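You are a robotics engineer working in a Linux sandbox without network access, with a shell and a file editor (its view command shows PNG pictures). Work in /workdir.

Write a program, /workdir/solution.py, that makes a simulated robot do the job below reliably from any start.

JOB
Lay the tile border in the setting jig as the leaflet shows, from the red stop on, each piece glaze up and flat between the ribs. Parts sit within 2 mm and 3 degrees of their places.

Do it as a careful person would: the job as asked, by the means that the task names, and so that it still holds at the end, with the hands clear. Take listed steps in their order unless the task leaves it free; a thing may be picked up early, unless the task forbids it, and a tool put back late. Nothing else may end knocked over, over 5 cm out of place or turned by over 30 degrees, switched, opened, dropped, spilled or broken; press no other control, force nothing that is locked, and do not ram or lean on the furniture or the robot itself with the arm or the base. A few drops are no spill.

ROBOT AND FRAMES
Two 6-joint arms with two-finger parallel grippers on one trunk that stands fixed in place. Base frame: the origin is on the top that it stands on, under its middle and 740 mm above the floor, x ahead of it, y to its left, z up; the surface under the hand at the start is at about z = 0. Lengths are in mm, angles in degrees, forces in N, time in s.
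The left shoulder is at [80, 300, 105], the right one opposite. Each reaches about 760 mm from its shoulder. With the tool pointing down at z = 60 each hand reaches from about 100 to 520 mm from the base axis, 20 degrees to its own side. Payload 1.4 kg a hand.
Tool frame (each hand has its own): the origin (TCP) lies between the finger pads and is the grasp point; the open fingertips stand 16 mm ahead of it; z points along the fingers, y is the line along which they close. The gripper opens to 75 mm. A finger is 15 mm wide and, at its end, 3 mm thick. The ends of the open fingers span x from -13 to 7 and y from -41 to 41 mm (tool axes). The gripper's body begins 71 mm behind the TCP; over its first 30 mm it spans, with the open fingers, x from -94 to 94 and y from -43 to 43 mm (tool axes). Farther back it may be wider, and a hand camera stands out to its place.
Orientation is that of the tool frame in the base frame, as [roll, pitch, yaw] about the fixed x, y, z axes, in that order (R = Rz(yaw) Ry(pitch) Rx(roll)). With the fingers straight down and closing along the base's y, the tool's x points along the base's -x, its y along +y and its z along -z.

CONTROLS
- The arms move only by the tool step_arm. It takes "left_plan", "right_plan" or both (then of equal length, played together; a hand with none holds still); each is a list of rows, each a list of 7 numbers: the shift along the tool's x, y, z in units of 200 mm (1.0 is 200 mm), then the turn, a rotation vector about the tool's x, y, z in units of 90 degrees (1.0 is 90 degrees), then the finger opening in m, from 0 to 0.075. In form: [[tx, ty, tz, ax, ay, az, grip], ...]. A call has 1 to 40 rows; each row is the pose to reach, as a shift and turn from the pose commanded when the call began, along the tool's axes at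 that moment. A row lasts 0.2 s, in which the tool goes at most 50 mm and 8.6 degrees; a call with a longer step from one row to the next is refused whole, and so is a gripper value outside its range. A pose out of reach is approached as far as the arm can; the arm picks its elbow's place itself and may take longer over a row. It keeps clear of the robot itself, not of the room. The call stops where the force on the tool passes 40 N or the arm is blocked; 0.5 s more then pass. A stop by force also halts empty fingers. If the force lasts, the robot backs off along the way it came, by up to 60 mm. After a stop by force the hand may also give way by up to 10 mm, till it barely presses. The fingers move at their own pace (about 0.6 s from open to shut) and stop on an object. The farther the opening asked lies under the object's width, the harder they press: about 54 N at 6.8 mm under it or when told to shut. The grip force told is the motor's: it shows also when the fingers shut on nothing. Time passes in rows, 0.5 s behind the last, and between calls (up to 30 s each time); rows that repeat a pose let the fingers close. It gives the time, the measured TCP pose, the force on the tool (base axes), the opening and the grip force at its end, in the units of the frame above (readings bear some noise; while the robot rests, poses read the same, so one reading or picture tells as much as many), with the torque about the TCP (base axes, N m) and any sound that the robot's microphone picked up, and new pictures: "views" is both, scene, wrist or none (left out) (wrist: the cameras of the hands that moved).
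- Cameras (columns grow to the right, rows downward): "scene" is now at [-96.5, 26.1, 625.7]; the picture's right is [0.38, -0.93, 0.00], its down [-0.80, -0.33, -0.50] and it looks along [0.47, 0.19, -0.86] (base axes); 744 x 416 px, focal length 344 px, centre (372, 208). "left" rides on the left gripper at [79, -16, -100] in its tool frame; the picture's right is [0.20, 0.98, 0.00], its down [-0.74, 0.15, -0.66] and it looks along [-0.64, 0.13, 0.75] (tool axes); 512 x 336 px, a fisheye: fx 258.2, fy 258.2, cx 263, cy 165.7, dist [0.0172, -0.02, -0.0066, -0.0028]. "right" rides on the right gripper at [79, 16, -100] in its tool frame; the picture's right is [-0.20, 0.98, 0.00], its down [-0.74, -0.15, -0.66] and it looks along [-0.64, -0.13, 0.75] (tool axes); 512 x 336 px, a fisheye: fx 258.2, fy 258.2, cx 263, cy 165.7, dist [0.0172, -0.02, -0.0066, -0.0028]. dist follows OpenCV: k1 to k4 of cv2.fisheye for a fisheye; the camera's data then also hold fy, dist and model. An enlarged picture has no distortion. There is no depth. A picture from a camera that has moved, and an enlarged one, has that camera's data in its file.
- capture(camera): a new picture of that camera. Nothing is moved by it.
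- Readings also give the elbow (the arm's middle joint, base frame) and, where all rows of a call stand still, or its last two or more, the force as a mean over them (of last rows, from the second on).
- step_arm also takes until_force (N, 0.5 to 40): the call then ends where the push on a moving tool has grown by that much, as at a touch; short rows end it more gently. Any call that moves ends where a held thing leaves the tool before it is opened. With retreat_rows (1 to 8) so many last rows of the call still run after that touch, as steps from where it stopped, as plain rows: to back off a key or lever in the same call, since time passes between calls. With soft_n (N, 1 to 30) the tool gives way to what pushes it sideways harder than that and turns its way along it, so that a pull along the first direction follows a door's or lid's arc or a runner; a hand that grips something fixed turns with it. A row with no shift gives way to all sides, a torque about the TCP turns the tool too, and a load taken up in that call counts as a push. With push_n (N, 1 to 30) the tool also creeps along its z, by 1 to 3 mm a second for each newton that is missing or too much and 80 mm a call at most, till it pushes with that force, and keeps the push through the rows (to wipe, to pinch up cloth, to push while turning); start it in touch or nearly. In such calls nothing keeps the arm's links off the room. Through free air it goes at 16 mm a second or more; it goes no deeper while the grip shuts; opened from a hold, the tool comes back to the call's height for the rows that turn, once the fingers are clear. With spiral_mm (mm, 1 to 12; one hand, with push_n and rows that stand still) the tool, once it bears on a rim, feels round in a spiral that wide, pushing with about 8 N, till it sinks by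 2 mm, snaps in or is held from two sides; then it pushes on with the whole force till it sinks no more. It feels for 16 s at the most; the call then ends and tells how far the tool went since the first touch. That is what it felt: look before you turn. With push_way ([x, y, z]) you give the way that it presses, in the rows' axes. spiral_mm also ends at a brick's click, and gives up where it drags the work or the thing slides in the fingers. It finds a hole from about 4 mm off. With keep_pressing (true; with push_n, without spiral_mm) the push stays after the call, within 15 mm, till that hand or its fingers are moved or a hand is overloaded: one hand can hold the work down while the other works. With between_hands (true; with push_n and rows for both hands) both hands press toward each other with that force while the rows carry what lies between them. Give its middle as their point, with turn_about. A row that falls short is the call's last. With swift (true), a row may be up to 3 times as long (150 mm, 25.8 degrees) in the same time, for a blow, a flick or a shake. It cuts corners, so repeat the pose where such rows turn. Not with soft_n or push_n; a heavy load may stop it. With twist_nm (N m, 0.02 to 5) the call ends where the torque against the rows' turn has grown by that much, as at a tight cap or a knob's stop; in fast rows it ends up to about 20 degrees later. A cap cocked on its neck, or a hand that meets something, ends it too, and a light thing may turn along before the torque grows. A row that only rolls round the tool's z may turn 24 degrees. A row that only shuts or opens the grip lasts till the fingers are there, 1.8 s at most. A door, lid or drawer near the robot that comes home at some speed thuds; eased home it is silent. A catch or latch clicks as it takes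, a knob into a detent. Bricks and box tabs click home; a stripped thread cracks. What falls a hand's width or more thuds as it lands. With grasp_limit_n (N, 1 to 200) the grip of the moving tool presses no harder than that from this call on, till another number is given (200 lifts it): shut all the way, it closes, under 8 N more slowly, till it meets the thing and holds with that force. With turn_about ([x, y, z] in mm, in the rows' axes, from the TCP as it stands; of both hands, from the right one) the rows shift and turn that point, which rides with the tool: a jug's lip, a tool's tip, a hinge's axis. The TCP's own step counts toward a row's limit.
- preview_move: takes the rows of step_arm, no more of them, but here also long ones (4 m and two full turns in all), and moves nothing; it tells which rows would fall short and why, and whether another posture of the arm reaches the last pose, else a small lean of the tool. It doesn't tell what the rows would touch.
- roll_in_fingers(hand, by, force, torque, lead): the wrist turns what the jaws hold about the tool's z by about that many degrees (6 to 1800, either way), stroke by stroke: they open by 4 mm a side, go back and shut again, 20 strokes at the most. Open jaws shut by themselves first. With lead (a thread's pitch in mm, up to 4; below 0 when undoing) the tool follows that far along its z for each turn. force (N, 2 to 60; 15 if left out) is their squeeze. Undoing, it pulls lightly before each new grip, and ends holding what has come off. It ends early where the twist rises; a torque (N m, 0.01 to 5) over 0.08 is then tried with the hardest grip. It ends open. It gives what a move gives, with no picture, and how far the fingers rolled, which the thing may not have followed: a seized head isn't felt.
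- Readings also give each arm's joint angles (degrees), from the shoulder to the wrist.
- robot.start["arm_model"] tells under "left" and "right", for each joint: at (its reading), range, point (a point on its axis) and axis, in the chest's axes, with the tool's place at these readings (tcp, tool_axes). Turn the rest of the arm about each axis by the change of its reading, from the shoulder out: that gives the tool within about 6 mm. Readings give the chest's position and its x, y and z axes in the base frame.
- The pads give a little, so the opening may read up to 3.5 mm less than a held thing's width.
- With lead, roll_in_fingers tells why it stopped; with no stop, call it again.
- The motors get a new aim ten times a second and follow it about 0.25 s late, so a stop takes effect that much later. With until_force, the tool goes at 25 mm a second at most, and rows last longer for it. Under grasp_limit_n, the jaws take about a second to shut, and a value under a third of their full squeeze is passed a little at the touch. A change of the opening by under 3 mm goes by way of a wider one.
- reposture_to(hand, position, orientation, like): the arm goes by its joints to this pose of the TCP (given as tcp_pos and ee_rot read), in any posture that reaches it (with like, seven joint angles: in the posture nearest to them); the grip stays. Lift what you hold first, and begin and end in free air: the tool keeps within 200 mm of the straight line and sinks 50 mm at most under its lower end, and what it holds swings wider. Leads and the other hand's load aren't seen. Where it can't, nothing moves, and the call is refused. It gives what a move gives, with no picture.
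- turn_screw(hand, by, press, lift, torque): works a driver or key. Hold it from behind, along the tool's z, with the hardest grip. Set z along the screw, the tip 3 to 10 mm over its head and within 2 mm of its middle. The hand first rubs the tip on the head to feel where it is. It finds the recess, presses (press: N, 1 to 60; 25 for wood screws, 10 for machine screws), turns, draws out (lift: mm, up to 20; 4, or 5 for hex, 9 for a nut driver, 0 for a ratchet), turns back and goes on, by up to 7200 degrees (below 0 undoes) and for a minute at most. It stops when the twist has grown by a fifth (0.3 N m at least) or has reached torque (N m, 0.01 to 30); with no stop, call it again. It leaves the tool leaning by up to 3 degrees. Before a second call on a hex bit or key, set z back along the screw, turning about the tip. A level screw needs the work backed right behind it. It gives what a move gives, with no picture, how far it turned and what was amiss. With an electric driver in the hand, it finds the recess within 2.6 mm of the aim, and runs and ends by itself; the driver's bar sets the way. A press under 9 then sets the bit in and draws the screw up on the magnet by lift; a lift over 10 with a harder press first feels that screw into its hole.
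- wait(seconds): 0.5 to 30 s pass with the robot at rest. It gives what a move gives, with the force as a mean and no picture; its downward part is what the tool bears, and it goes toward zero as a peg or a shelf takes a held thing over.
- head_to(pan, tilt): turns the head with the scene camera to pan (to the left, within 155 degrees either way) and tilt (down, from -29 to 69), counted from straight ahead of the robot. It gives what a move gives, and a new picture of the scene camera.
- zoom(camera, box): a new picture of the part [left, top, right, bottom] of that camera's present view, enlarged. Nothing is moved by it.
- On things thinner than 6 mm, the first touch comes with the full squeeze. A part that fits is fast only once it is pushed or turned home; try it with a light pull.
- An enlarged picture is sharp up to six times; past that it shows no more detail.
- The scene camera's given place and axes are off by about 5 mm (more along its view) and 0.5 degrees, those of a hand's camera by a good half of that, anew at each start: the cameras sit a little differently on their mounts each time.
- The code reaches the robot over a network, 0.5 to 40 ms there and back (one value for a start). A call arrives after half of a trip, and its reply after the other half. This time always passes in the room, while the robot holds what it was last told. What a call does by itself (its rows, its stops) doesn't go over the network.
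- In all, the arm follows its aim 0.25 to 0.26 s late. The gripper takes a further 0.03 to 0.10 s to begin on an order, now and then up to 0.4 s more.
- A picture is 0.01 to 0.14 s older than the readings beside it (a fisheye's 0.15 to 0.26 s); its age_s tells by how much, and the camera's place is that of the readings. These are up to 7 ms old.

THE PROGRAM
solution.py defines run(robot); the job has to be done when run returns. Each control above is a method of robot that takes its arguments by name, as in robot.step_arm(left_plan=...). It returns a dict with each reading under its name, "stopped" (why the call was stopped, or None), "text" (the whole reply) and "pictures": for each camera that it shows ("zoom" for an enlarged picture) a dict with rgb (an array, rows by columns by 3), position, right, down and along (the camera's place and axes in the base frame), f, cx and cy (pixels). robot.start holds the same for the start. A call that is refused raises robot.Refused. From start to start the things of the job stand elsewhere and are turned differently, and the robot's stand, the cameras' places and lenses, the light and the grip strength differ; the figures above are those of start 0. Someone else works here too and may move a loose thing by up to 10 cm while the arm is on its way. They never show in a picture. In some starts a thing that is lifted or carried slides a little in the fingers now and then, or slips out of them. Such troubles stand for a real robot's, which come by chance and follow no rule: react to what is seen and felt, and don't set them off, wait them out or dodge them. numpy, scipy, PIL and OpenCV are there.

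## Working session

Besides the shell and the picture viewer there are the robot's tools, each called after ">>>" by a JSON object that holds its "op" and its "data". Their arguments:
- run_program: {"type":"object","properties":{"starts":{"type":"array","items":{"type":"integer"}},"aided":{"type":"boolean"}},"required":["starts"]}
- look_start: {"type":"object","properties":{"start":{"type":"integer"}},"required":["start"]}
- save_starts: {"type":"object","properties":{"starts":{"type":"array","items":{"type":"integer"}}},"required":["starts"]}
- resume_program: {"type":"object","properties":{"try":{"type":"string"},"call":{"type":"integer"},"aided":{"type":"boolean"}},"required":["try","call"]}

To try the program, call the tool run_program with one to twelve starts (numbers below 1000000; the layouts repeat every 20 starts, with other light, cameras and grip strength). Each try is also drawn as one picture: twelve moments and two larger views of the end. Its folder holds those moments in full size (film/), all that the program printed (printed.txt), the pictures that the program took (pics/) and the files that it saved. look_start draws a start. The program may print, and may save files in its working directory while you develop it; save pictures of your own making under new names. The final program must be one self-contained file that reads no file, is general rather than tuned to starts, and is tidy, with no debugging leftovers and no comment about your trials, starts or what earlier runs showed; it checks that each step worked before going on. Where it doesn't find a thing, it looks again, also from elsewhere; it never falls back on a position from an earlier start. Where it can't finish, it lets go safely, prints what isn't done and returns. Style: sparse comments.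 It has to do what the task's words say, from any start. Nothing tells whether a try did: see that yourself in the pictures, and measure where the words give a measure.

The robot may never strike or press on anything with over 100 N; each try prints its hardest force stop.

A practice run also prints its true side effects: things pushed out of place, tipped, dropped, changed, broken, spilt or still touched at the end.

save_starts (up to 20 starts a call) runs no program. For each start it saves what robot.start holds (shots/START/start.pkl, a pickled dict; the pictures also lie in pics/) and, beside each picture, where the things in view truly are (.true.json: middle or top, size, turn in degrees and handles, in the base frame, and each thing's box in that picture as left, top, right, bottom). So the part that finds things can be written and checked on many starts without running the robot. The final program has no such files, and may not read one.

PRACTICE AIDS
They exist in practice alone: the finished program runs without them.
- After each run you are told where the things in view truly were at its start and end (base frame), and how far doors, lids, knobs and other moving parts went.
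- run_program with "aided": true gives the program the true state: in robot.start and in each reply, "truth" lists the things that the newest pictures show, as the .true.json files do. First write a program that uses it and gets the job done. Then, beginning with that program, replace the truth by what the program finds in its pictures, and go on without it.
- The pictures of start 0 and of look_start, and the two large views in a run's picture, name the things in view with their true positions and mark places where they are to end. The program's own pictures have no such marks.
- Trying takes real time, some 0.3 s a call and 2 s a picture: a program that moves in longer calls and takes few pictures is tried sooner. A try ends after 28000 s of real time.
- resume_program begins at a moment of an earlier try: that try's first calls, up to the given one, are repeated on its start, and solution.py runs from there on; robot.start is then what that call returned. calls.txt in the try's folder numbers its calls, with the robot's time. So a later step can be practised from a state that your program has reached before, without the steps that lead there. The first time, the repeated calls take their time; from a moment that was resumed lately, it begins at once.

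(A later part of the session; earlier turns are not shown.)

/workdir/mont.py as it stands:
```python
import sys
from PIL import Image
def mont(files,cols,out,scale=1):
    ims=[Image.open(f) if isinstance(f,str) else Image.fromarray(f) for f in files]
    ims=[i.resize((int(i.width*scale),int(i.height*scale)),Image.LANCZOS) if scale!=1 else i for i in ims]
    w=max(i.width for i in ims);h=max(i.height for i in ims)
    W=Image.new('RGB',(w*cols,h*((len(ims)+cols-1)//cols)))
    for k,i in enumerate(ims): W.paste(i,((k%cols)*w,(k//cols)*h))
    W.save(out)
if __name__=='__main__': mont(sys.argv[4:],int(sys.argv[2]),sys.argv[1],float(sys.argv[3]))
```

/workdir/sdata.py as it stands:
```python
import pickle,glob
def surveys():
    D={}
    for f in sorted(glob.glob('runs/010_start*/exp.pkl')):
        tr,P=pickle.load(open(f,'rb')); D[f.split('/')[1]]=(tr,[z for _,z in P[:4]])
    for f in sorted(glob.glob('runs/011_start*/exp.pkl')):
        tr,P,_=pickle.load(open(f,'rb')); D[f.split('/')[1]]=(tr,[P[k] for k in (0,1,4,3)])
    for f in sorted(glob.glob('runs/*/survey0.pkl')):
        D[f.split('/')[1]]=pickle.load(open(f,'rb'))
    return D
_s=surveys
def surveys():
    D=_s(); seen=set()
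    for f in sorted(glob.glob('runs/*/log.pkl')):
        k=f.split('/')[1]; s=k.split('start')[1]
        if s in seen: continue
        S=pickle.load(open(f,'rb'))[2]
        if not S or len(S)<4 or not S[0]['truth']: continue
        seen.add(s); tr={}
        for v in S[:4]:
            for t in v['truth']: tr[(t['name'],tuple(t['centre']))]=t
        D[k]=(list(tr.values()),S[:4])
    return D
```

```bash
cd /workdir && cat src/d_scene.py && cat src_dbg/z_debug.py && cat sub.py lib.py
```

```text
# ---------------------------------------------------------------- finding things with the head camera

# Logarithms of red, green and blue relative to the wooden top.
GLAZES = {"blue": (-1.5, -1.05, -0.45), "orange": (0, -0.48, -0.97), "green": (-0.26, 0, 0), "white": (0.08, 0.22, 0.45),
          "grey": (-0.2, -0.12, 0.05), "bare": (-0.2, -0.35, -0.45)}
TRAY = (-0.52, -0.41, -0.18)


@dataclass(eq=False)
class Piece:
    colour: str
    form: str
    pose: np.ndarray

    @property
    def size(self):
        return SIZE[self.form]

    def __str__(self):
        return f"{self.colour} {self.form}"


def raster(xs, ys, z=0.0):
    return np.stack(np.meshgrid(xs, ys, [z]), -1)[:, :, 0].astype(float)


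def chroma(tint):
    return tint - np.mean(tint, axis=-1, keepdims=True)


def colour_distance(tint, reference):
    d = tint - np.asarray(reference)
    return np.hypot(norm(chroma(d), axis=-1), 0.5 * d.mean(-1))


def balance(views):
    """Gives each view a tint: the logarithm of its colours, less that of the wooden top under the light there."""
    table, samples = raster(np.arange(80, 500, 8), np.arange(-700, 700, 8)), []
    for view in views:
        view.tint, pixels = np.log(view.rgb + 6), view.project(table)
        values, inside = view.sample(view.tint, pixels)
        samples.append((pixels[inside], values[inside]))
    values = np.concatenate([v for _, v in samples])
    values = values[values.mean(1) > np.percentile(values.mean(1), 30)]
    warmth = values[:, 0] - values[:, 2]
    wood = np.median(values[warmth > np.median(warmth)], 0)
    for view, (pixels, values) in zip(views, samples):
        def terms(p):
            return np.dstack([np.ones(p.shape[:-1]), p / view.rgb.shape[1::-1] - 0.5])
        light, A = np.zeros((3, 3)), terms(pixels[None])[0]
        for limit in (0.6, 0.3, 0.2, 0.15):
            off = values - A @ light - wood
            use = (norm(chroma(off), axis=1) < 0.07) & (abs(off.mean(1)) < limit)
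            light = np.linalg.solve(A[use].T @ A[use] + np.eye(3), A[use].T @ (values[use] - wood))
        everywhere = raster(np.arange(view.rgb.shape[1]), np.arange(view.rgb.shape[0]))[..., :2]
        view.tint = (view.tint - wood - terms(everywhere) @ light).astype(np.float32)


def facing(views, T):
    """The views, the one with T nearest to its middle first."""
    return sorted(views, key=lambda view: abs(view.project(T[:3, 3]) / view.rgb.shape[1::-1] - 0.5).max())


def tint_at(views, X):
    """The tint at the points X in the first view that shows them, else nan."""
    result = np.full(X.shape, np.nan)
    for view in views[::-1]:
        values, inside = view.sample(view.tint, view.project(X))
        result[inside] = values[inside]
    return result


def scan(view, image, height, cell, angles, rate, least):
    """Local maxima of rate(picture) over flat poses, where picture is the image seen from above, turned by each angle."""
    eye, axis = view.pose[:3, 3], view.pose[:3, :3] @ np.r_[(np.array(image.shape[1::-1]) / 2 - view.centre) / view.f, 1]
    middle, n = eye + axis * (height - eye[2]) / axis[2], int(500 / cell)
    camera = np.array([[view.f, 0, view.centre[0] - 0.5], [0, view.f, view.centre[1] - 0.5], [0, 0, 1]])
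    peaks = []
    for angle in angles:
        frame = flat_pose(*middle, angle) @ shift(-n * cell, -n * cell)
        homography = camera @ (inv(view.pose) @ frame)[:3, [0, 1, 3]] * [cell, cell, 1]
        score = rate(cv2.warpPerspective(image, homography, (2 * n, 2 * n), flags=cv2.INTER_LINEAR | cv2.WARP_INVERSE_MAP))
        for row, column in np.argwhere((score > least) & (score >= cv2.dilate(score, np.ones((9, 9))))):
            T = frame @ shift(column * cell, row * cell)
            if 20 < T[0, 3] < 580 and abs(T[1, 3]) < 800:
                peaks.append((score[row, column], T))
    return peaks


def strongest(peaks, apart):
    kept = []
    for peak in sorted(peaks, key=lambda peak: -peak[0]):
        if all(norm(peak[1][:2, 3] - other[1][:2, 3]) > apart for other in kept):
            kept.append(peak)
    return kept


def patch_mean(picture, cell, length, width):
    return cv2.blur(picture, (int(length / cell) | 1, int(width / cell) | 1))


def moved(picture, cell, x, y):
    """For each pixel, the value at (x, y) from it."""
    return np.roll(picture, (-round(y / cell), -round(x / cell)), (0, 1))


def find_jig(views, laid):
    def rate(picture):
        yellow, red = cv2.split(picture)
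        sides, ends = patch_mean(yellow, 4, 300, 4), patch_mean(yellow, 4, 4, 80)
        frame = sum(moved(sides, 4, 0, s * 47) - moved(sides, 4, 0, s * 60) + 0.5 * moved(ends, 4, s * 157, 0) for s in (-1, 1))
        return np.minimum(frame / 3, 0.5) * np.minimum(0.3 + moved(patch_mean(red, 4, 4, 70), 4, -166, 0), 1)

    peaks, shape = [], JigShape(laid)
    for view in views:
        r, g, b = np.moveaxis(view.tint, -1, 0)
        marks = np.clip(np.dstack([g - b - 0.1, r - g - 0.3]) * 2.5, 0, 1)
        peaks += scan(view, cv2.GaussianBlur(marks, (0, 0), 2), JIG_FLOOR + 6, 4, np.arange(0, 360, 3) * DEG, rate, 0.05)
    fits = [fit(shape, shift(0, 0, -6) @ T, facing(views, T)[:1], spread(4, 0.3, 0.3, 1.5))
            for _, T in strongest(peaks, 60)[:3]]
    best = max(fits, key=Fit.support, default=None)
    return flat_pose(*best.pose[:2, 3], JIG_FLOOR, yaw_of(best.pose)) if best and best.support() > 0.55 else None


def tile_candidates(views, form):
    """Rectangles of the tile's size with an edge on every side and none inside."""
    a, b = SIZE[form][:2]

    def rate(picture):
        across = [np.tanh(np.sqrt(cv2.transform(cv2.Sobel(picture, -1, *order) ** 2, np.ones((1, 3)))) / 1.2)
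                  for order in ((1, 0), (0, 1))]
        ends = cv2.dilate(patch_mean(across[0], 2, 1, b - 6), np.ones((1, 2)))
        flanks = cv2.dilate(patch_mean(across[1], 2, a - 6, 1), np.ones((2, 1)))
        sides = [moved(ends, 2, s * a / 2, 0) for s in (-1, 1)] + [moved(flanks, 2, 0, s * b / 2) for s in (-1, 1)]
        return (np.min(sides, 0) + np.mean(sides, 0)) / 2 - 2 * patch_mean(across[0] + across[1], 2, a - 12, b - 12)

    angles = np.arange(0, 90 if a == b else 180, 7.5) * DEG
    peaks = [peak for view in views for peak in scan(view, 2 * np.exp(view.tint / 2), 15, 2, angles, rate, 0.3)]
    return [(score, form, shift(0, 0, -12) @ T) for score, T in strongest(peaks, 14)[:16]]


def liner_candidates(views):
    """Dark bars of the liner's size."""
    def rate(dark):
        third, flank, end = (patch_mean(dark, 3, *size) for size in ((100, 12), (280, 6), (20, 12)))
        return (np.mean([moved(third, 3, x, 0) for x in (-104, -104, 0, 104, 104)], 0)
                - np.maximum(moved(flank, 3, 0, -27), moved(flank, 3, 0, 27))
                - 0.1 * (moved(end, 3, -172, 0) + moved(end, 3, 172, 0)))

    peaks = [peak for view in views for peak in
             scan(view, np.clip(-0.7 - view.tint.mean(-1), 0, 1), 13, 3, np.arange(0, 180, 3) * DEG, rate, 0.3)]
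    return [(score + 1, "liner", shift(0, 0, -11) @ T) for score, T in strongest(peaks, 25)[:6]]


def glaze_colour(views, form, T):
    a, b, h = SIZE[form]
    share = np.linspace(-0.35, 0.35, 7)
    tint = np.median(tint_at(facing(views, T), apply(T, raster(share * a, share * b, h))), (0, 1))
    return min(GLAZES, key=lambda name: colour_distance(tint, GLAZES[name]))


def identify(views, form, T, boxes):
    """The piece that a candidate shows, lying in a tray or on the table; None if the views do not bear it out."""
    a, b, h = SIZE[form]
    views = facing(views, T)
    eye = views[0].pose[:3, 3]
    X = apply(T, raster(np.arange(-a / 2 - 22, a / 2 + 22, 3), np.arange(-b / 2 - 22, b / 2 + 22, 3))).reshape(-1, 3)
    ring = tint_at(views, X[None])[0][~np.any([hidden_by(*box, eye, X, 5) for box in boxes + [(T, SIZE[form])]], 0)]
    wood, tray = colour_distance(ring, 0), colour_distance(ring, TRAY)
    wood, tray = np.sum(wood < np.minimum(tray, 0.16)), np.sum(tray < np.minimum(wood, 0.22))
    if wood + tray <= 0.52 * len(ring):
        return None
    floor = TRAY_FLOOR if tray > 0.4 * wood else 0
    top = T[:3, 3] + [0, 0, h]
    top += (eye - top) * (floor - T[2, 3]) / (eye - top)[2]
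    sigma = spread(3, 0.1, 0.1, 1.5) * [3, 1, 1, 1, 1, 1] if form == "liner" else spread(2, 0.1, 0.1, 4)
    result = fit(SHAPES[form], flat_pose(*top[:2], floor, yaw_of(T)), views[:1], sigma, boxes=boxes)
    T = flat_pose(*result.pose[:2, 3], floor, yaw_of(result.pose))
    if result.support() < 0.5:
        return None
    return Piece("black" if form == "liner" else glaze_colour(views, form, T), form, T)


def find_pieces(views, jig):
    """The loose pieces, those outside the jig."""
    candidates = liner_candidates(views) + tile_candidates(views, "square") + tile_candidates(views, "narrow")
    pieces = []
    for _, form, T in sorted(candidates, key=lambda candidate: -candidate[0]):
        boxes = [(p.pose, p.size) for p in pieces] + [(shift(0, 0, -JIG_FLOOR) @ jig, JIG_SIZE)]
        if all(box_distance(*box, T[:3, 3]) > 6 for box in boxes):
            pieces += filter(None, [identify(views, form, T, boxes)])
    return pieces


def room_on_table(views):
    """A function that tells how far the bare top extends around points."""
    cell, corner = 4, np.array([-40, -500])
    X = raster(corner[0] + np.arange(130) * cell, corner[1] + np.arange(250) * cell)
    off = np.fmin.reduce([colour_distance(tint_at([view], X), 0) for view in views])
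    bare = ndimage.median_filter(off < 0.14, 3)
    specks = ndimage.binary_fill_holes(bare) & ~ndimage.binary_dilation(ndimage.binary_opening(~bare, np.ones((5, 5))), iterations=3)
    room = ndimage.distance_transform_edt(np.pad(bare | specks, 1))[1:-1, 1:-1] * cell
    return lambda points: ndimage.map_coordinates(room, ((points[:, :2] - corner) / cell).T[::-1], order=1)




# ======== DEV HOOKS
import pickle, time, functools, traceback
from PIL import Image
np.set_printoptions(precision=2, suppress=True, linewidth=170)
DBG = dict(n=0, truth={}, t=0, log=[], job=None, fits=[])
def P(*a):
    with open('dbg.txt', 'a') as f: print(f"[{DBG['t']:.0f}]", *a, file=f)
def pv(T):
    v = to_vector(T); return np.r_[v[:3], v[3:] / DEG]
class Spy:
    def __init__(self, robot): self.r, self.start, self.Refused, self.calls = robot, robot.start, robot.Refused, 0
    def __getattr__(self, name):
        def call(**k):
            out = getattr(self.r, name)(**k); self.calls += 1
            DBG['t'] = out.get('t', DBG['t']); DBG['calls'] = self.calls
            if out.get('truth'): DBG['truth'] = out['truth']
            if out.get('stopped'): P('STOPPED', name, self.calls, out['stopped'])
            if 'sound' in out and out['sound']: P('SOUND', out['sound'])
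            return out
        return call
def _draw(view, F, im=None):
    im = np.clip(view.rgb, 0, 255).astype('uint8') if im is None else im
    if len(F.points):
        for u, ok in zip(view.project(apply(F.pose, F.points)), F.found):
            if abs(u).max() < 3000: cv2.circle(im, tuple(((u - .5) * 16).astype(int)), 16, (0, 255, 255) if ok else (255, 0, 0), -1, cv2.LINE_AA, 4)
    return im
_fit = fit
def fit(shape, T, views, sigma, pivot=(0, 0, 0), boxes=(), search=2):
    F = _fit(shape, T, views, sigma, pivot, boxes, search)
    v = views[0]
    if hasattr(v, 'num'):
        for w in views:
            w.ims = getattr(w, 'ims', {}); w.ims[getattr(shape, 'form', 'jig')] = (w.project(apply(F.pose, F.points)) if len(F.points) else [], F.found)
            im = np.clip(w.rgb, 0, 255).astype('uint8'); im[w.blocked > 0, 2] |= 64
            for U, found in w.ims.values():
                for u, ok in zip(U, found):
                    if abs(u).max() < 3000: cv2.circle(im, tuple(((u - .5) * 16).astype(int)), 14, (0, 255, 255) if ok else (255, 0, 0), -1, cv2.LINE_AA, 4)
            Image.fromarray(im).save(f'h{w.num:03d}.jpg', quality=90)
        Pv = shift(*pivot)
        if VERBOSE: P(f'   fit#{v.num}', getattr(shape, 'form', 'jig'), f'sup {F.support():.2f}/{len(F.found)}', pv(inv(T @ Pv) @ F.pose @ Pv))
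        DBG['fits'].append((v.num, getattr(shape, 'form', 'jig'), getattr(shape, 'laid', getattr(shape, 'lowest', 0)), T, [(w.num, w.pose.copy()) for w in views], sigma, pivot, boxes, search, F.pose))
    return F
_look = Arm.look
def look(self):
    v = _look(self); DBG['n'] += 1; v.num = DBG['n']
    DBG['log'].append(dict(num=v.num, side=self.side, rgb=v.rgb.astype('uint8'), f=v.f, centre=v.centre, blocked=np.packbits(v.blocked), q=self.q, opening=self.opening, tool=self.pose(), mount=v.mount, truth=DBG['truth'], call=DBG['calls']))
    return v
Arm.look = look
def wrap(cls, name, after=None, before=None):
    f = getattr(cls, name)
    @functools.wraps(f)
    def g(self, *a, **k):
        if before: before(self, *a)
        c0 = DBG.get('calls', 0); r = f(self, *a, **k); DBG['used'] = DBG.get('calls', 0) - c0
        if after: after(self, r, *a)
        return r
    setattr(cls, name, g)
def true_in_jig(slot):
    tr = DBG['truth']; J = [t for t in tr if 'jig' in t['name']]
    if not J: return ''
    J = flat_pose(*J[0]['centre'][:2], 0, J[0]['yaw'] * DEG); at = apply(J, SLOTS[slot])
    C = [t for t in tr if t['name'].endswith(('tile', 'liner')) and BORDER[slot][1] in t['name']]
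    if not C: return ''
    t = min(C, key=lambda t: norm(at[:2] - t['centre'][:2]))
    return f"TRUE {t['name']} {(apply(inv(J), t['centre']) - SLOTS[slot])[:2]} z{t['foot_top_z']} tilt {t['tilt']}"
def after_survey(job, views):
    DBG['ns'] = DBG.get('ns', -1) + 1
    P('survey jig', job.jig[:2, 3], f'{yaw_of(job.jig) / DEG:.0f}', f'far {job.planner.far:.0f}', '; '.join(f'{p} {p.pose[0,3]:.0f},{p.pose[1,3]:.0f},{p.pose[2,3]:.0f}' for p in job.pieces))
_close = Job.close_up
def close_up(self, *a):
    v = _close(self, *a); DBG.setdefault('scene', []).append(dict(rgb=v.rgb.astype('uint8'), f=v.f, centre=v.centre, pose=v.pose, truth=DBG['truth'], call=DBG['calls'], laid=dict(self.laid))); return v
Job.close_up = close_up
_vj = Job.view_jig
def view_jig(self):
    v = _vj(self); DBG['n'] += 1; v.num = DBG['n']; DBG['scene'][-1].update(num=v.num, blocked=v.blocked); return v
Job.view_jig = view_jig
wrap(Job, 'survey', after_survey)
wrap(Job, 'calibrate', lambda j, r, a: P('calibrated', a.side, 'mount', a.estimator.mean[MOUNT][:3], 'offs', a.estimator.mean[OFFSET] / DEG, 'jig', a.jig[:3, 3]))
wrap(Arm, 'locate_camera', lambda a, r, v: P('locate_camera', r, a.estimator.mean[MOUNT][:3]), lambda a, v: P('mount before', a.estimator.mean[MOUNT][:3]))
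wrap(Job, 'pick', None, lambda j, a, p, g: P(f"PICK call {DBG['calls']}", a.side, p, p.pose[:3, 3], f'spin {yaw_of(g @ DOWN) / DEG:.0f} tilt {180 - tilt_of(g) / DEG:.0f}'))
wrap(Job, 'grasp', lambda j, r, a, p, *x: P(f'grasped {a.opening:.1f} hold', pv(a.hold @ x[1])))
wrap(Job, 'put_down', None, lambda j, a, T: P(f"PUT call {DBG['calls']}", T[:3, 3]))
wrap(Job, 'inspect', lambda j, r, a, s: P('  inspect', pv(inv(shift(*SLOTS[s]) @ turn(2, np.round(yaw_of(r) / (np.pi / 2)) * np.pi / 2)) @ r), 'tips %.1f' % apply(inv(a.hold), (0, 0, TIP))[2], true_in_jig(s)))
wrap(Arm, 'settle', lambda a, r, T, *x: VERBOSE and P('  settle', r, DBG['used'], pv(inv(T) @ a.pose())))
wrap(Arm, 'touch', lambda a, r, T: P('  touch %.1f' % r, DBG['used']))
wrap(Job, 'examine', lambda j, r, a, s, f, p: P('  EXAMINE', pv(inv(shift(*SLOTS[s]) @ turn(2, np.round(yaw_of(r) / (np.pi / 2)) * np.pi / 2)) @ r), np.array(misfit(f, r, s)), true_in_jig(s)))
wrap(Arm, 'sink', lambda a, r, T: VERBOSE and P('  sink', DBG['used'], pv(inv(T) @ a.pose())))
wrap(Job, 'place', lambda j, r, a, s: P('LAID', s, pv(inv(shift(*SLOTS[s])) @ j.laid[s]) if s in j.laid else None, true_in_jig(s)))
VERBOSE = True
_Tinit = Trouble.__init__
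Trouble.__init__ = lambda self, *a: (P('TROUBLE', *a, 'call', DBG.get('calls'), 'pic', DBG['n']), _Tinit(self, *a))[1]
_run = run
def run(robot):
    t0 = time.time()
    try: _run(Spy(robot))
    except Exception: print(traceback.format_exc()[-900:]); P(traceback.format_exc())
    finally:
        pickle.dump((DBG['log'], DBG['fits'], DBG.get('scene')), open('log.pkl', 'wb')); P('calls', DBG.get('calls'), 'looks', DBG['n'], 'real %.0f' % (time.time() - t0), 'cpu %.0f' % time.process_time())
def sub(f,*pairs):
    f='/workdir/'+f; s=open(f).read()
    for a,b in zip(pairs[::2],pairs[1::2]):
        assert s.count(a)==1,(f,a,s.count(a)); s=s.replace(a,b)
    open(f,'w').write(s)
def between(f,a,b,new):
    f='/workdir/'+f; s=open(f).read(); assert s.count(a)==1,(a,s.count(a)); i=s.index(a); j=s.index(b,i+1) if b else len(s)
    open(f,'w').write(s[:i]+new+s[j:])
import sys,pickle,time,glob
exec('\n'.join(open(f).read() for f in sorted(glob.glob('/workdir/src/*.py'))))
from mont import mont
np.set_printoptions(precision=2,suppress=True,linewidth=170)
def pv(T):
    v=to_vector(T); return np.r_[v[:3],v[3:]/DEG]
def load(run):
    L,F,S=pickle.load(open(f'/workdir/runs/{run}/log.pkl','rb'))[:3]; return {l['num']:l for l in L},F,S
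def mkview(l,pose=None):
    v=View(dict(rgb=l['rgb'],f=l['f'],cx=l['centre'][0],cy=l['centre'][1]),pose if pose is not None else l['pose'] if 'pose' in l else l['tool']@l['mount'])
    if 'blocked' in l: v.blocked=np.unpackbits(l['blocked']).reshape(v.blocked.shape)
    return v
def crop(v,X,pad=20,k=4,pts=(),gamma=1):
    u=v.project(X); a=np.maximum(u.min(0).astype(int)-pad,0); b=u.max(0).astype(int)+pad
    im=(255*(v.rgb[a[1]:b[1],a[0]:b[0]]/255)**gamma).astype('uint8'); im=cv2.resize(im,None,fx=k,fy=k,interpolation=cv2.INTER_CUBIC)
    for P,c in zip(pts,[(0,255,255),(255,0,255),(0,255,0)]):
        for p in (v.project(P)-a)*k-.5: cv2.circle(im,tuple((p*16).astype(int)),20,c,-1,cv2.LINE_AA,4)
    return im
def epts(shape,T,v): return apply(T,shape.edges(apply(inv(T),v.pose[:3,3]))[:,:3])
```

```bash
cd /workdir && ls runs && cat t_liner.py t_scene.py && nproc && free -g
```

```text
002_start8
003_start8
004_start0
005_start0
006_start0
007_start0
007_start1
007_start10
007_start13
007_start6
008_start0
009_start0
010_start10
010_start12
010_start13
010_start16
010_start19
010_start2
010_start6
011_start3
011_start4
012_start4
013_start4
014_start4
015_start0
016_start0
016_start6
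016_start9
017_start0
017_start9
exec(open('/workdir/lib.py').read())
rng=np.random.default_rng(0)
def truth(tr,slot):
    J=[t for t in tr if 'jig' in t['name']][0]; J=flat_pose(*J['centre'][:2],0,J['yaw']*DEG)
    t=min([t for t in tr if 'liner' in t['name']],key=lambda t:norm(apply(J,SLOTS[slot])[:2]-t['centre'][:2]))
    return np.r_[(apply(inv(J),t['centre'])-SLOTS[slot])[:2],t['foot_top_z'][0]-22,t['foot_top_z'][1]-44]
def draw(v,F):
    im=v.rgb.astype('uint8')
    for u,ok in zip(v.project(apply(F.pose,F.points)),F.found):
        if abs(u).max()<3000: cv2.circle(im,tuple(((u-.5)*16).astype(int)),14,(0,255,255) if ok else (255,0,0),-1,cv2.LINE_AA,4)
    return im
for run in sys.argv[2:]:
    L,F,S=load(run); L.update({s['num']:s for s in S if 'num' in s}); done=set()
    for f in F:
        if f[1]!='liner' or len(f[4])<2 or f[0] in done: continue
        done.add(f[0]); exam=f[2]==6
        if exam!=(sys.argv[1]=='e'): continue
        V=[]
        for n,p in f[4]:
            l=dict(L[n]); b=l.pop('blocked'); v=mkview(l,p); v.blocked=b if b.ndim==2 else np.unpackbits(b).reshape(512,512); V.append(v)
        J=np.eye(4) if exam else [g for g in F if g[0]==f[0] and g[1]=='jig'][-1][-1]
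        slot=8+int((inv(J)@f[3])[1,3]>0)
        if exam: R=fit(TOPS['liner'],f[3],V,f[5],boxes=f[7])
        else:
            if len(done)%3: continue
            R=fit(SHAPES['liner'],f[3]@shift(rng.normal()*2),V,np.array([4,.4,.8,.5*DEG,1.2*DEG,.4*DEG]),search=3)
        E=apply(inv(J)@R.pose,[(-154,0,0),(154,0,0)])-SLOTS[slot]; E=E[np.argsort(E[:,0])]
        print(f[0],'sup %.2f'%R.support(),'x %.1f'%E[:,0].mean(),'y',E[:,1],'z',E[:,2],'TRUE',truth(L[f[0]]['truth'],slot),'ends',R.found[abs(R.points[:,0])>153.9].sum(),(abs(R.points[:,0])>153.9).sum())
        for (n,_),v in zip(f[4],V): cv2.imwrite(f'v/l{run[-1]}_{n}.jpg',draw(v,R)[...,::-1])
exec(open('/workdir/lib.py').read())
from sdata import surveys
C={}
for k,(tr,P) in surveys().items():
    if sys.argv[1:] and not any(a in k for a in sys.argv[1:]): continue
    t=time.time(); V=[View(p) if 'position' in p else mkview(p) for p in P]; balance(V); J=find_jig(V,{}); t1=time.time()-t
    jig=[x for x in tr if 'jig' in x['name']][0]
    if J is None: print(k,'NO JIG'); continue
    ps=find_pieces(V,J); out=[]; seen=set(); errs=[]
    T=[x for x in tr if x['name'].endswith('tile') or 'liner' in x['name']]
    for p in ps:
        i=min(range(len(T)),key=lambda i:norm(p.pose[:2,3]-T[i]['centre'][:2])); x=T[i]; d=p.pose[:2,3]-x['centre'][:2]
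        if norm(d)<22 and p.form in x['name']:
            seen.add(i); errs.append(d); dy=(yaw_of(p.pose)/DEG-x['yaw']+45)%90-45
            if p.form!='liner':
                a,b,h=p.size; sh=np.linspace(-.35,.35,7); C.setdefault(x['name'].split()[0],[]).append(np.median(tint_at(facing(V,p.pose),apply(p.pose,raster(sh*a,sh*b,h))),(0,1)))
            if p.colour not in x['name'] or p.pose[2,3]!=x['foot_top_z'][0] or abs(dy)>4: out.append(f'{x["name"]}:{p} z{p.pose[2,3]} dyaw {dy:.0f}')
        else: out.append(f'extra {p} {p.pose[:3,3].round()}')
    out+=[f'MISSED {T[i]["name"]} {T[i]["centre"]}' for i in range(len(T)) if i not in seen]
    print(k,'%.0fs'%(time.time()-t),'jig err',J[:2,3]-jig['centre'][:2],'%.1f'%((yaw_of(J)/DEG-jig['yaw']+180)%360-180),len(ps),'maxerr',np.abs(errs).max(0),'|',' | '.join(out),flush=True)
for n,v in C.items(): print(n,len(v),np.median(v,0),np.min(v,0),np.max(v,0),'margin %.2f'%min(min(colour_distance(x,g) for m,g in GLAZES.items() if m!=n)-colour_distance(x,GLAZES[n]) for x in v))
2
               total        used        free      shared  buff/cache   available
Mem:               3           0           3           0           0           3
Swap:              0           0           0
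```

```bash
cd /workdir && grep -nE "PICK|PUT|touch|STOPPED|inspect|EXAMINE|sink|TROUBLE|LAID" runs/017_start0/dbg.txt | sed -n 1,140p | cut -c1-210
```

```text
20:[134] PICK call 48 left blue narrow [171.   545.38   4.  ] spin 0 tilt 0
23:[160]   touch 0.9 1
32:[170]   inspect [-2.05 -2.46 23.17  0.23  0.23 -0.53] tips 4.7 TRUE blue narrow tile [2.4 2. ] z[46.0, 58.0] tilt 1
39:[173]   inspect [-1.98 -1.08 15.98  0.17 -1.54  0.02] tips 2.8 TRUE blue narrow tile [1.4 0. ] z[37.0, 49.0] tilt 0
42:[182]   sink 2 [ 0.32 -0.46  0.83 -0.14  0.03  0.12]
46:[193]   EXAMINE [ 0.84  0.36 -0.76  0.16  0.42 -0.04] [ 0.86 -0.61] TRUE blue narrow tile [-0.6  0. ] z[22.0, 34.0] tilt 0
47:[193] LAID 0 [ -0.84  -0.36   0.     0.     0.   179.96] TRUE blue narrow tile [-0.6  0. ] z[22.0, 34.0] tilt 0
48:[193] PICK call 82 left white square [266.34 621.03   4.  ] spin 90 tilt 0
51:[208]   touch 1.3 1
60:[219]   inspect [ 1.75  0.15 23.1   0.26 -0.28  0.24] tips 5.5 TRUE white square tile [0.5 2. ] z[45.0, 58.0] tilt 1
67:[221]   inspect [-0.31 -1.09 14.97  0.09 -0.3  -0.09] tips 5.5 TRUE white square tile [1.5 0. ] z[37.0, 50.0] tilt 1
70:[234]   sink 1 [-0.47  0.03 -0.73  0.    0.   -0.1 ]
74:[245]   EXAMINE [ 0.28 -0.3   0.3  -0.81  0.07  0.01] [0.3  0.67] TRUE white square tile [-0.5  0. ] z[22.0, 34.0] tilt 0
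75:[245] LAID 1 [ 0.3   0.28  0.    0.    0.   90.  ] TRUE white square tile [-0.5  0. ] z[22.0, 34.0] tilt 0
76:[245] PICK call 116 left orange narrow [362.45 530.96   4.  ] spin 0 tilt 0
79:[255]   touch 1.0 1
88:[266]   inspect [ 1.15 -1.03 23.72 -0.35 -0.08 -0.23] tips 4.6 TRUE orange narrow tile [-0.4  1. ] z[46.0, 59.0] tilt 0
95:[270]   inspect [ 0.64  0.4  14.25  0.22 -0.01 -0.21] tips 4.7 TRUE orange narrow tile [-0.4  0. ] z[37.0, 49.0] tilt 0
98:[280]   sink 3 [ 0.01 -1.26 -0.72  0.18 -0.09  0.1 ]
102:[292]   EXAMINE [-0.03  0.5  -1.02  0.44  0.82 -0.42] [ 0.58 -0.67] TRUE orange narrow tile [-0.4  0. ] z[22.0, 34.0] tilt 0
103:[292] LAID 2 [  0.03  -0.5    0.     0.     0.   179.59] TRUE orange narrow tile [-0.4  0. ] z[22.0, 34.0] tilt 0
104:[292] PICK call 147 left green square [267.1  535.42   4.  ] spin 0 tilt 0
107:[302]   touch 0.6 1
116:[314]   inspect [ 1.51 -2.08 22.79  0.17  1.09 -0.16] tips 4.7 TRUE green square tile [-1.3  2. ] z[46.0, 58.0] tilt 0
123:[316]   inspect [ 0.24  0.22 15.3  -0.09 -0.33 -0.3 ] tips 4.7 TRUE green square tile [0.7 0. ] z[38.0, 51.0] tilt 1
126:[325]   sink 2 [ 0.    0.58 -0.73  0.18 -0.02 -0.09]
130:[336]   EXAMINE [ 0.15  0.44 -0.16 -0.18  0.04 -0.16] [ 0.51 -0.08] TRUE green square tile [-0.3  0. ] z[22.0, 34.0] tilt 0
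131:[336] LAID 3 [ -0.15  -0.44   0.     0.     0.   179.84] TRUE green square tile [-0.3  0. ] z[22.0, 34.0] tilt 0
132:[336] PICK call 177 left orange narrow [370.91 -51.79   4.  ] spin 180 tilt 16
135:[348]   touch 1.3 1
144:[357]   inspect [ 0.68 -0.07 23.12  0.28 -0.41 -0.08] tips 7.2 TRUE orange narrow tile [-1.2  0. ] z[45.0, 58.0] tilt 1
151:[359]   inspect [ 0.62 -0.06 14.84  0.2  -0.29 -0.17] tips 7.4 TRUE orange narrow tile [-1.2  0. ] z[37.0, 50.0] tilt 0
154:[366]   sink 1 [-0.24  0.52 -0.62  0.13 -0.11  0.02]
158:[378]   EXAMINE [ 0.12 -0.17 -0.33 -0.24 -3.87  0.7 ] [0.44 0.56] TRUE orange narrow tile [-0.2  0. ] z[22.0, 34.0] tilt 0
159:[378] LAID 4 [  -0.12    0.17    0.     -0.     -0.   -179.29] TRUE orange narrow tile [-0.2  0. ] z[22.0, 34.0] tilt 0
160:[378] PICK call 204 left white square [170.35 -50.45   4.  ] spin -90 tilt 0
163:[389]   touch 0.9 1
172:[400]   inspect [-0.56 -0.35 22.18  0.79  0.44  0.1 ] tips 3.7 TRUE white square tile [-0.1 -1. ] z[45.0, 57.0] tilt 0
179:[403]   inspect [-0.98 -0.08 14.59 -1.65  0.26 -0.21] tips 3.0 TRUE white square tile [-0.1 -1. ] z[36.0, 49.0] tilt 1
182:[414]   sink 2 [-0.48  1.06 -0.35 -0.37 -0.1   0.05]
186:[426]   EXAMINE [-0.11 -0.14  0.05  0.28  0.63  0.54] [0.37 0.43] TRUE white square tile [-0.1  0. ] z[22.0, 34.0] tilt 0
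187:[426] LAID 5 [ 0.14 -0.11  0.    0.    0.   90.54] TRUE white square tile [-0.1  0. ] z[22.0, 34.0] tilt 0
188:[426] PICK call 236 left blue narrow [300.24 -50.59   4.  ] spin 180 tilt 8
191:[437]   touch 1.0 1
200:[446]   inspect [ 2.81 -1.15 22.18 -0.01 -0.4   0.26] tips 8.1 TRUE blue narrow tile [-3.  1.] z[45.0, 57.0] tilt 0
207:[449]   inspect [ 0.9  -0.36 14.32  0.19  0.05  0.36] tips 8.2 TRUE blue narrow tile [-1.  0.] z[37.0, 49.0] tilt 0
210:[458]   sink 1 [ 0.21 -0.19 -0.31 -0.19 -0.34  0.01]
214:[470]   EXAMINE [ 0.63  0.55 -0.92  0.21  0.87 -0.19] [ 0.71 -0.66] TRUE blue narrow tile [-0.  0.] z[22.0, 34.0] tilt 0
215:[470] LAID 6 [ -0.63  -0.55   0.     0.     0.   179.81] TRUE blue narrow tile [-0.  0.] z[22.0, 34.0] tilt 0
216:[470] PICK call 266 left green square [174.21 639.17   4.  ] spin 0 tilt 0
219:[484]   touch 0.4 1
228:[498]   inspect [-0.13 -0.93 21.02 -0.29 -0.02 -0.03] tips 4.6 TRUE green square tile [-0.9 -1. ] z[44.0, 56.0] tilt 0
235:[501]   inspect [-0.46 -0.91 14.22 -0.21 -0.04 -0.08] tips 4.9 TRUE green square tile [-0.9 -1. ] z[37.0, 49.0] tilt 0
238:[508]   sink 1 [-0.13 -0.26 -0.2  -0.28 -0.35 -0.02]
242:[519]   EXAMINE [ 0.65 -0.15 -0.63 -0.27  0.95 -0.06] [ 0.68 -0.12] TRUE green square tile [0.1 0. ] z[22.0, 34.0] tilt 0
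243:[519] LAID 7 [ 0.65 -0.15  0.    0.    0.   -0.07] TRUE green square tile [0.1 0. ] z[22.0, 34.0] tilt 0
244:[519] PICK call 296 left black liner [ 268.34 -126.52    4.  ] spin 0 tilt 8
247:[535]   touch 2.2 1
257:[556]   inspect [ 2.69 -0.05 31.39  0.26 -0.36 -0.26] tips 10.0 TRUE black pencil liner [-2.   0.4] z[52.0, 77.0] tilt 1
265:[562]   inspect [-1.9  -0.09 14.61 -0.08 -0.24  0.34] tips 9.6 TRUE black pencil liner [-1.   0.4] z[35.0, 60.0] tilt 1
268:[574]   sink 3 [ 0.7  -1.46 -1.98  0.44  0.14  0.08]
276:[576]   inspect [ 3.02 -0.14 14.96  0.19 -0.13 -0.34] tips 9.8 TRUE black pencil liner [-3.   0.4] z[35.0, 61.0] tilt 1
279:[596]   sink 3 [ 3.1  -2.04 -5.6   0.58  0.81  0.02]
287:[604]   inspect [-1.88 -0.3  15.05  0.21 -0.39  0.39] tips 9.7 TRUE black pencil liner [-1.   0.4] z[35.0, 61.0] tilt 1
290:[617]   sink 3 [ 0.46 -1.71 -2.14  0.14  0.08  0.09]
298:[619]   inspect [ 2.87 -1.37 13.81 -0.73 -0.27 -0.17] tips 10.2 TRUE black pencil liner [-2.   1.4] z[34.0, 60.0] tilt 1
301:[628]   sink 2 [-0.45 -0.38  0.24  0.23  0.23  0.09]
305:[640]   EXAMINE [-0.08 -0.24  1.41  0.45  0.28 -0.21] [0.81 2.22] TRUE black pencil liner [0.  0.4] z[22.0, 44.0] tilt 0
316:[658]   inspect [ 1.5   0.93 12.29  0.03 -0.25  0.01] tips 12.2 TRUE black pencil liner [-1.  -0.6] z[32.0, 57.0] tilt 1
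319:[671]   sink 3 [ 0.55 -0.03 -2.17  0.13  0.15  0.2 ]
327:[674]   inspect [-1.26 -0.26 15.04  0.17  1.39 -0.2 ] tips 12.0 TRUE black pencil liner [1.  0.4] z[33.0, 61.0] tilt 1
330:[686]   sink 3 [ 0.38 -2.18 -3.41  0.35  0.04  0.02]
338:[687]   inspect [-0.03 -1.11 13.78 -0.94  0.47  0.09] tips 12.7 TRUE black pencil liner [0.  0.4] z[35.0, 58.0] tilt 1
341:[696]   sink 1 [ 0.07 -0.17 -0.1  -0.24 -0.06  0.22]
345:[708]   EXAMINE [-0.49  0.    1.89 -0.9   0.25 -0.21] [0.59 2.69] TRUE black pencil liner [0.  0.4] z[22.0, 44.0] tilt 0
356:[725]   inspect [ 2.02  0.25 13.6  -0.11 -0.33 -0.03] tips 14.2 TRUE black pencil liner [-2.  -0.6] z[33.0, 59.0] tilt 1
359:[737]   sink 3 [-0.33 -0.53 -2.    0.12 -0.11 -0.15]
363:[748]   EXAMINE [-0.85  0.13  2.53 -0.25  0.24 -0.06] [0.86 3.22] TRUE black pencil liner [0.  0.4] z[22.0, 44.0] tilt 0
367:[759] TROUBLE the black liner does not go into its place call 470 pic 86
368:[759] PUT call 470 [ 275.79 -129.98    5.38]
372:[783]   sink 3 [ 0.89  1.93 -2.52 -0.4   0.34 -0.07]
374:[807] PICK call 494 left black liner [ 268.07 -128.85    4.  ] spin 0 tilt 8
377:[845]   touch 1.9 1
387:[865]   inspect [-2.44  1.18 29.92  0.49 -0.6  -0.41] tips 10.8 TRUE black pencil liner [-1.  -1.6] z[49.0, 76.0] tilt 1
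395:[872]   inspect [-1.93  0.28 13.96  0.4   0.04 -0.45] tips 10.6 TRUE black pencil liner [-4.  -0.6] z[34.0, 59.0] tilt 1
398:[883]   sink 3 [ 0.28 -0.75 -3.17  0.48  0.27 -0.12]
406:[885]   inspect [-2.04 -0.12 14.99  0.08 -0.3   0.04] tips 10.6 TRUE black pencil liner [-6.   0.4] z[35.0, 60.0] tilt 1
409:[895]   sink 3 [ 0.32 -0.97 -4.12  0.19 -0.12  0.05]
417:[898]   inspect [-1.84  0.02 14.62  0.11 -0.63 -0.16] tips 10.6 TRUE black pencil liner [-8.  -0.6] z[34.0, 61.0] tilt 1
420:[912]   sink 3 [ 0.36 -0.49 -4.18 -0.19  0.16 -0.32]
428:[915]   inspect [-1.87  0.51 14.56  0.29 -0.54 -0.13] tips 10.6 TRUE black pencil liner [-9.  -0.6] z[34.0, 60.0] tilt 1
431:[926]   sink 3 [ 0.27  0.18 -2.59  0.43  0.06  0.18]
439:[929]   inspect [12.48  0.66 14.86  0.06 -1.37  0.1 ] tips 10.7 TRUE black pencil liner [-12.   -0.6] z[31.0, 63.0] tilt 2
442:[938]   sink 3 [ 0.18  0.48 -0.75 -0.01  0.15  0.23]
446:[951]   EXAMINE [ 0.   -0.16  0.47 -0.61  0.19 -0.2 ] [0.69 1.06] TRUE black pencil liner [ 0.  -0.6] z[22.0, 44.0] tilt 0
447:[951] LAID 8 [ -0.     0.16   0.     0.     0.   179.8 ] TRUE black pencil liner [ 0.  -0.6] z[22.0, 44.0] tilt 0
448:[951] PICK call 583 left black liner [ 266.92 -180.78    4.  ] spin 0 tilt 24
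451:[968]   touch 3.3 1
455:[979] TROUBLE there is no clear way for the hand call 598 pic 105
456:[979] PUT call 598 [ 266.78 -183.39    6.81]
460:[996]   sink 3 [ 1.36  0.88 -2.21 -0.47 -0.07 -0.16]
462:[1020] PICK call 620 left black liner [ 267.17 -181.96    4.  ] spin 0 tilt 24
465:[1054]   touch 2.7 1
469:[1065] TROUBLE there is no clear way for the hand call 635 pic 108
470:[1065] PUT call 635 [ 267.05 -184.47    6.31]
474:[1082]   sink 1 [-0.38  0.85 -0.68 -0.35 -0.1  -0.  ]
476:[1106] PICK call 654 left black liner [ 267.1  -182.66    4.  ] spin 0 tilt 24
479:[1144]   touch 2.5 1
489:[1174]   inspect [-5.84  2.75 26.59  0.47 -0.4  -0.93] tips 10.5 TRUE black pencil liner [ 6.  -2.4] z[47.0, 72.0] tilt 1
497:[1179]   inspect [ 0.71  1.33 13.27  0.43 -0.36  0.13] tips 10.5 TRUE black pencil liner [ 0.  -1.4] z[33.0, 59.0] tilt 1
500:[1192]   sink 2 [-0.21 -0.7  -0.55  0.35  0.13  0.35]
504:[1204]   EXAMINE [-0.    0.54  2.22 -0.72  0.07 -0.02] [0.6  2.52] TRUE black pencil liner [0.  0.6] z[22.0, 44.0] tilt 0
515:[1223]   inspect [ 2.09  0.63 12.04  0.22 -0.41 -0.09] tips 13.8 TRUE black pencil liner [-2.  -0.4] z[32.0, 57.0] tilt 0
518:[1237]   sink 3 [ 0.14 -0.76  0.47  0.08 -0.21  0.18]
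522:[1249]   EXAMINE [ 0.    0.56  2.38 -0.77  0.23 -0.03] [0.65 3.1 ] TRUE black pencil liner [0.  0.6] z[22.0, 44.0] tilt 0
533:[1269]   inspect [ 2.27  0.93 13.85  0.25 -0.99  0.16] tips 13.7 TRUE black pencil liner [-2.  -0.4] z[32.0, 60.0] tilt 1
536:[1276]   sink 1 [-0.59 -1.16 -0.99 -0.01 -0.01  0.06]
540:[1289]   EXAMINE [ 0.    0.52  2.49 -0.7   0.07 -0.05] [0.67 2.78] TRUE black pencil liner [0.  0.6] z[22.0, 44.0] tilt 0
551:[1304]   inspect [ 0.9   0.98 12.17  2.54 -0.39  0.02] tips 14.8 TRUE black pencil liner [-1.  -0.4] z[32.0, 57.0] tilt 1
554:[1313]   sink 1 [ 0.06  0.03 -0.29  0.03 -0.26 -0.12]
558:[1325]   EXAMINE [-0.    0.67  2.7  -1.21  0.1   0.09] [0.92 3.15] TRUE black pencil liner [0.  0.6] z[22.0, 44.0] tilt 0
569:[1345]   inspect [ 1.45  1.3  12.9   0.75 -0.79  0.01] tips 14.0 TRUE black pencil liner [-1.  -1.4] z[32.0, 58.0] tilt 1
572:[1354]   sink 3 [ 1.52 -0.38 -2.38  0.3   0.13  0.06]
580:[1357]   inspect [-0.48  0.08 15.48 -0.12  1.17 -0.17] tips 13.8 TRUE black pencil liner [1.  0.6] z[33.0, 62.0] tilt 2
583:[1370]   sink 1 [ 0.33 -0.09 -0.37  0.1  -0.1   0.18]
587:[1382]   EXAMINE [-0.   -0.37  0.48  1.93 -0.05  0.08] [0.58 0.88] TRUE black pencil liner [0.  0.6] z[22.0, 44.0] tilt 0
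588:[1382] LAID 9 [   0.      0.37    0.     -0.     -0.   -179.92] TRUE black pencil liner [0.  0.6] z[22.0, 44.0] tilt 0
```

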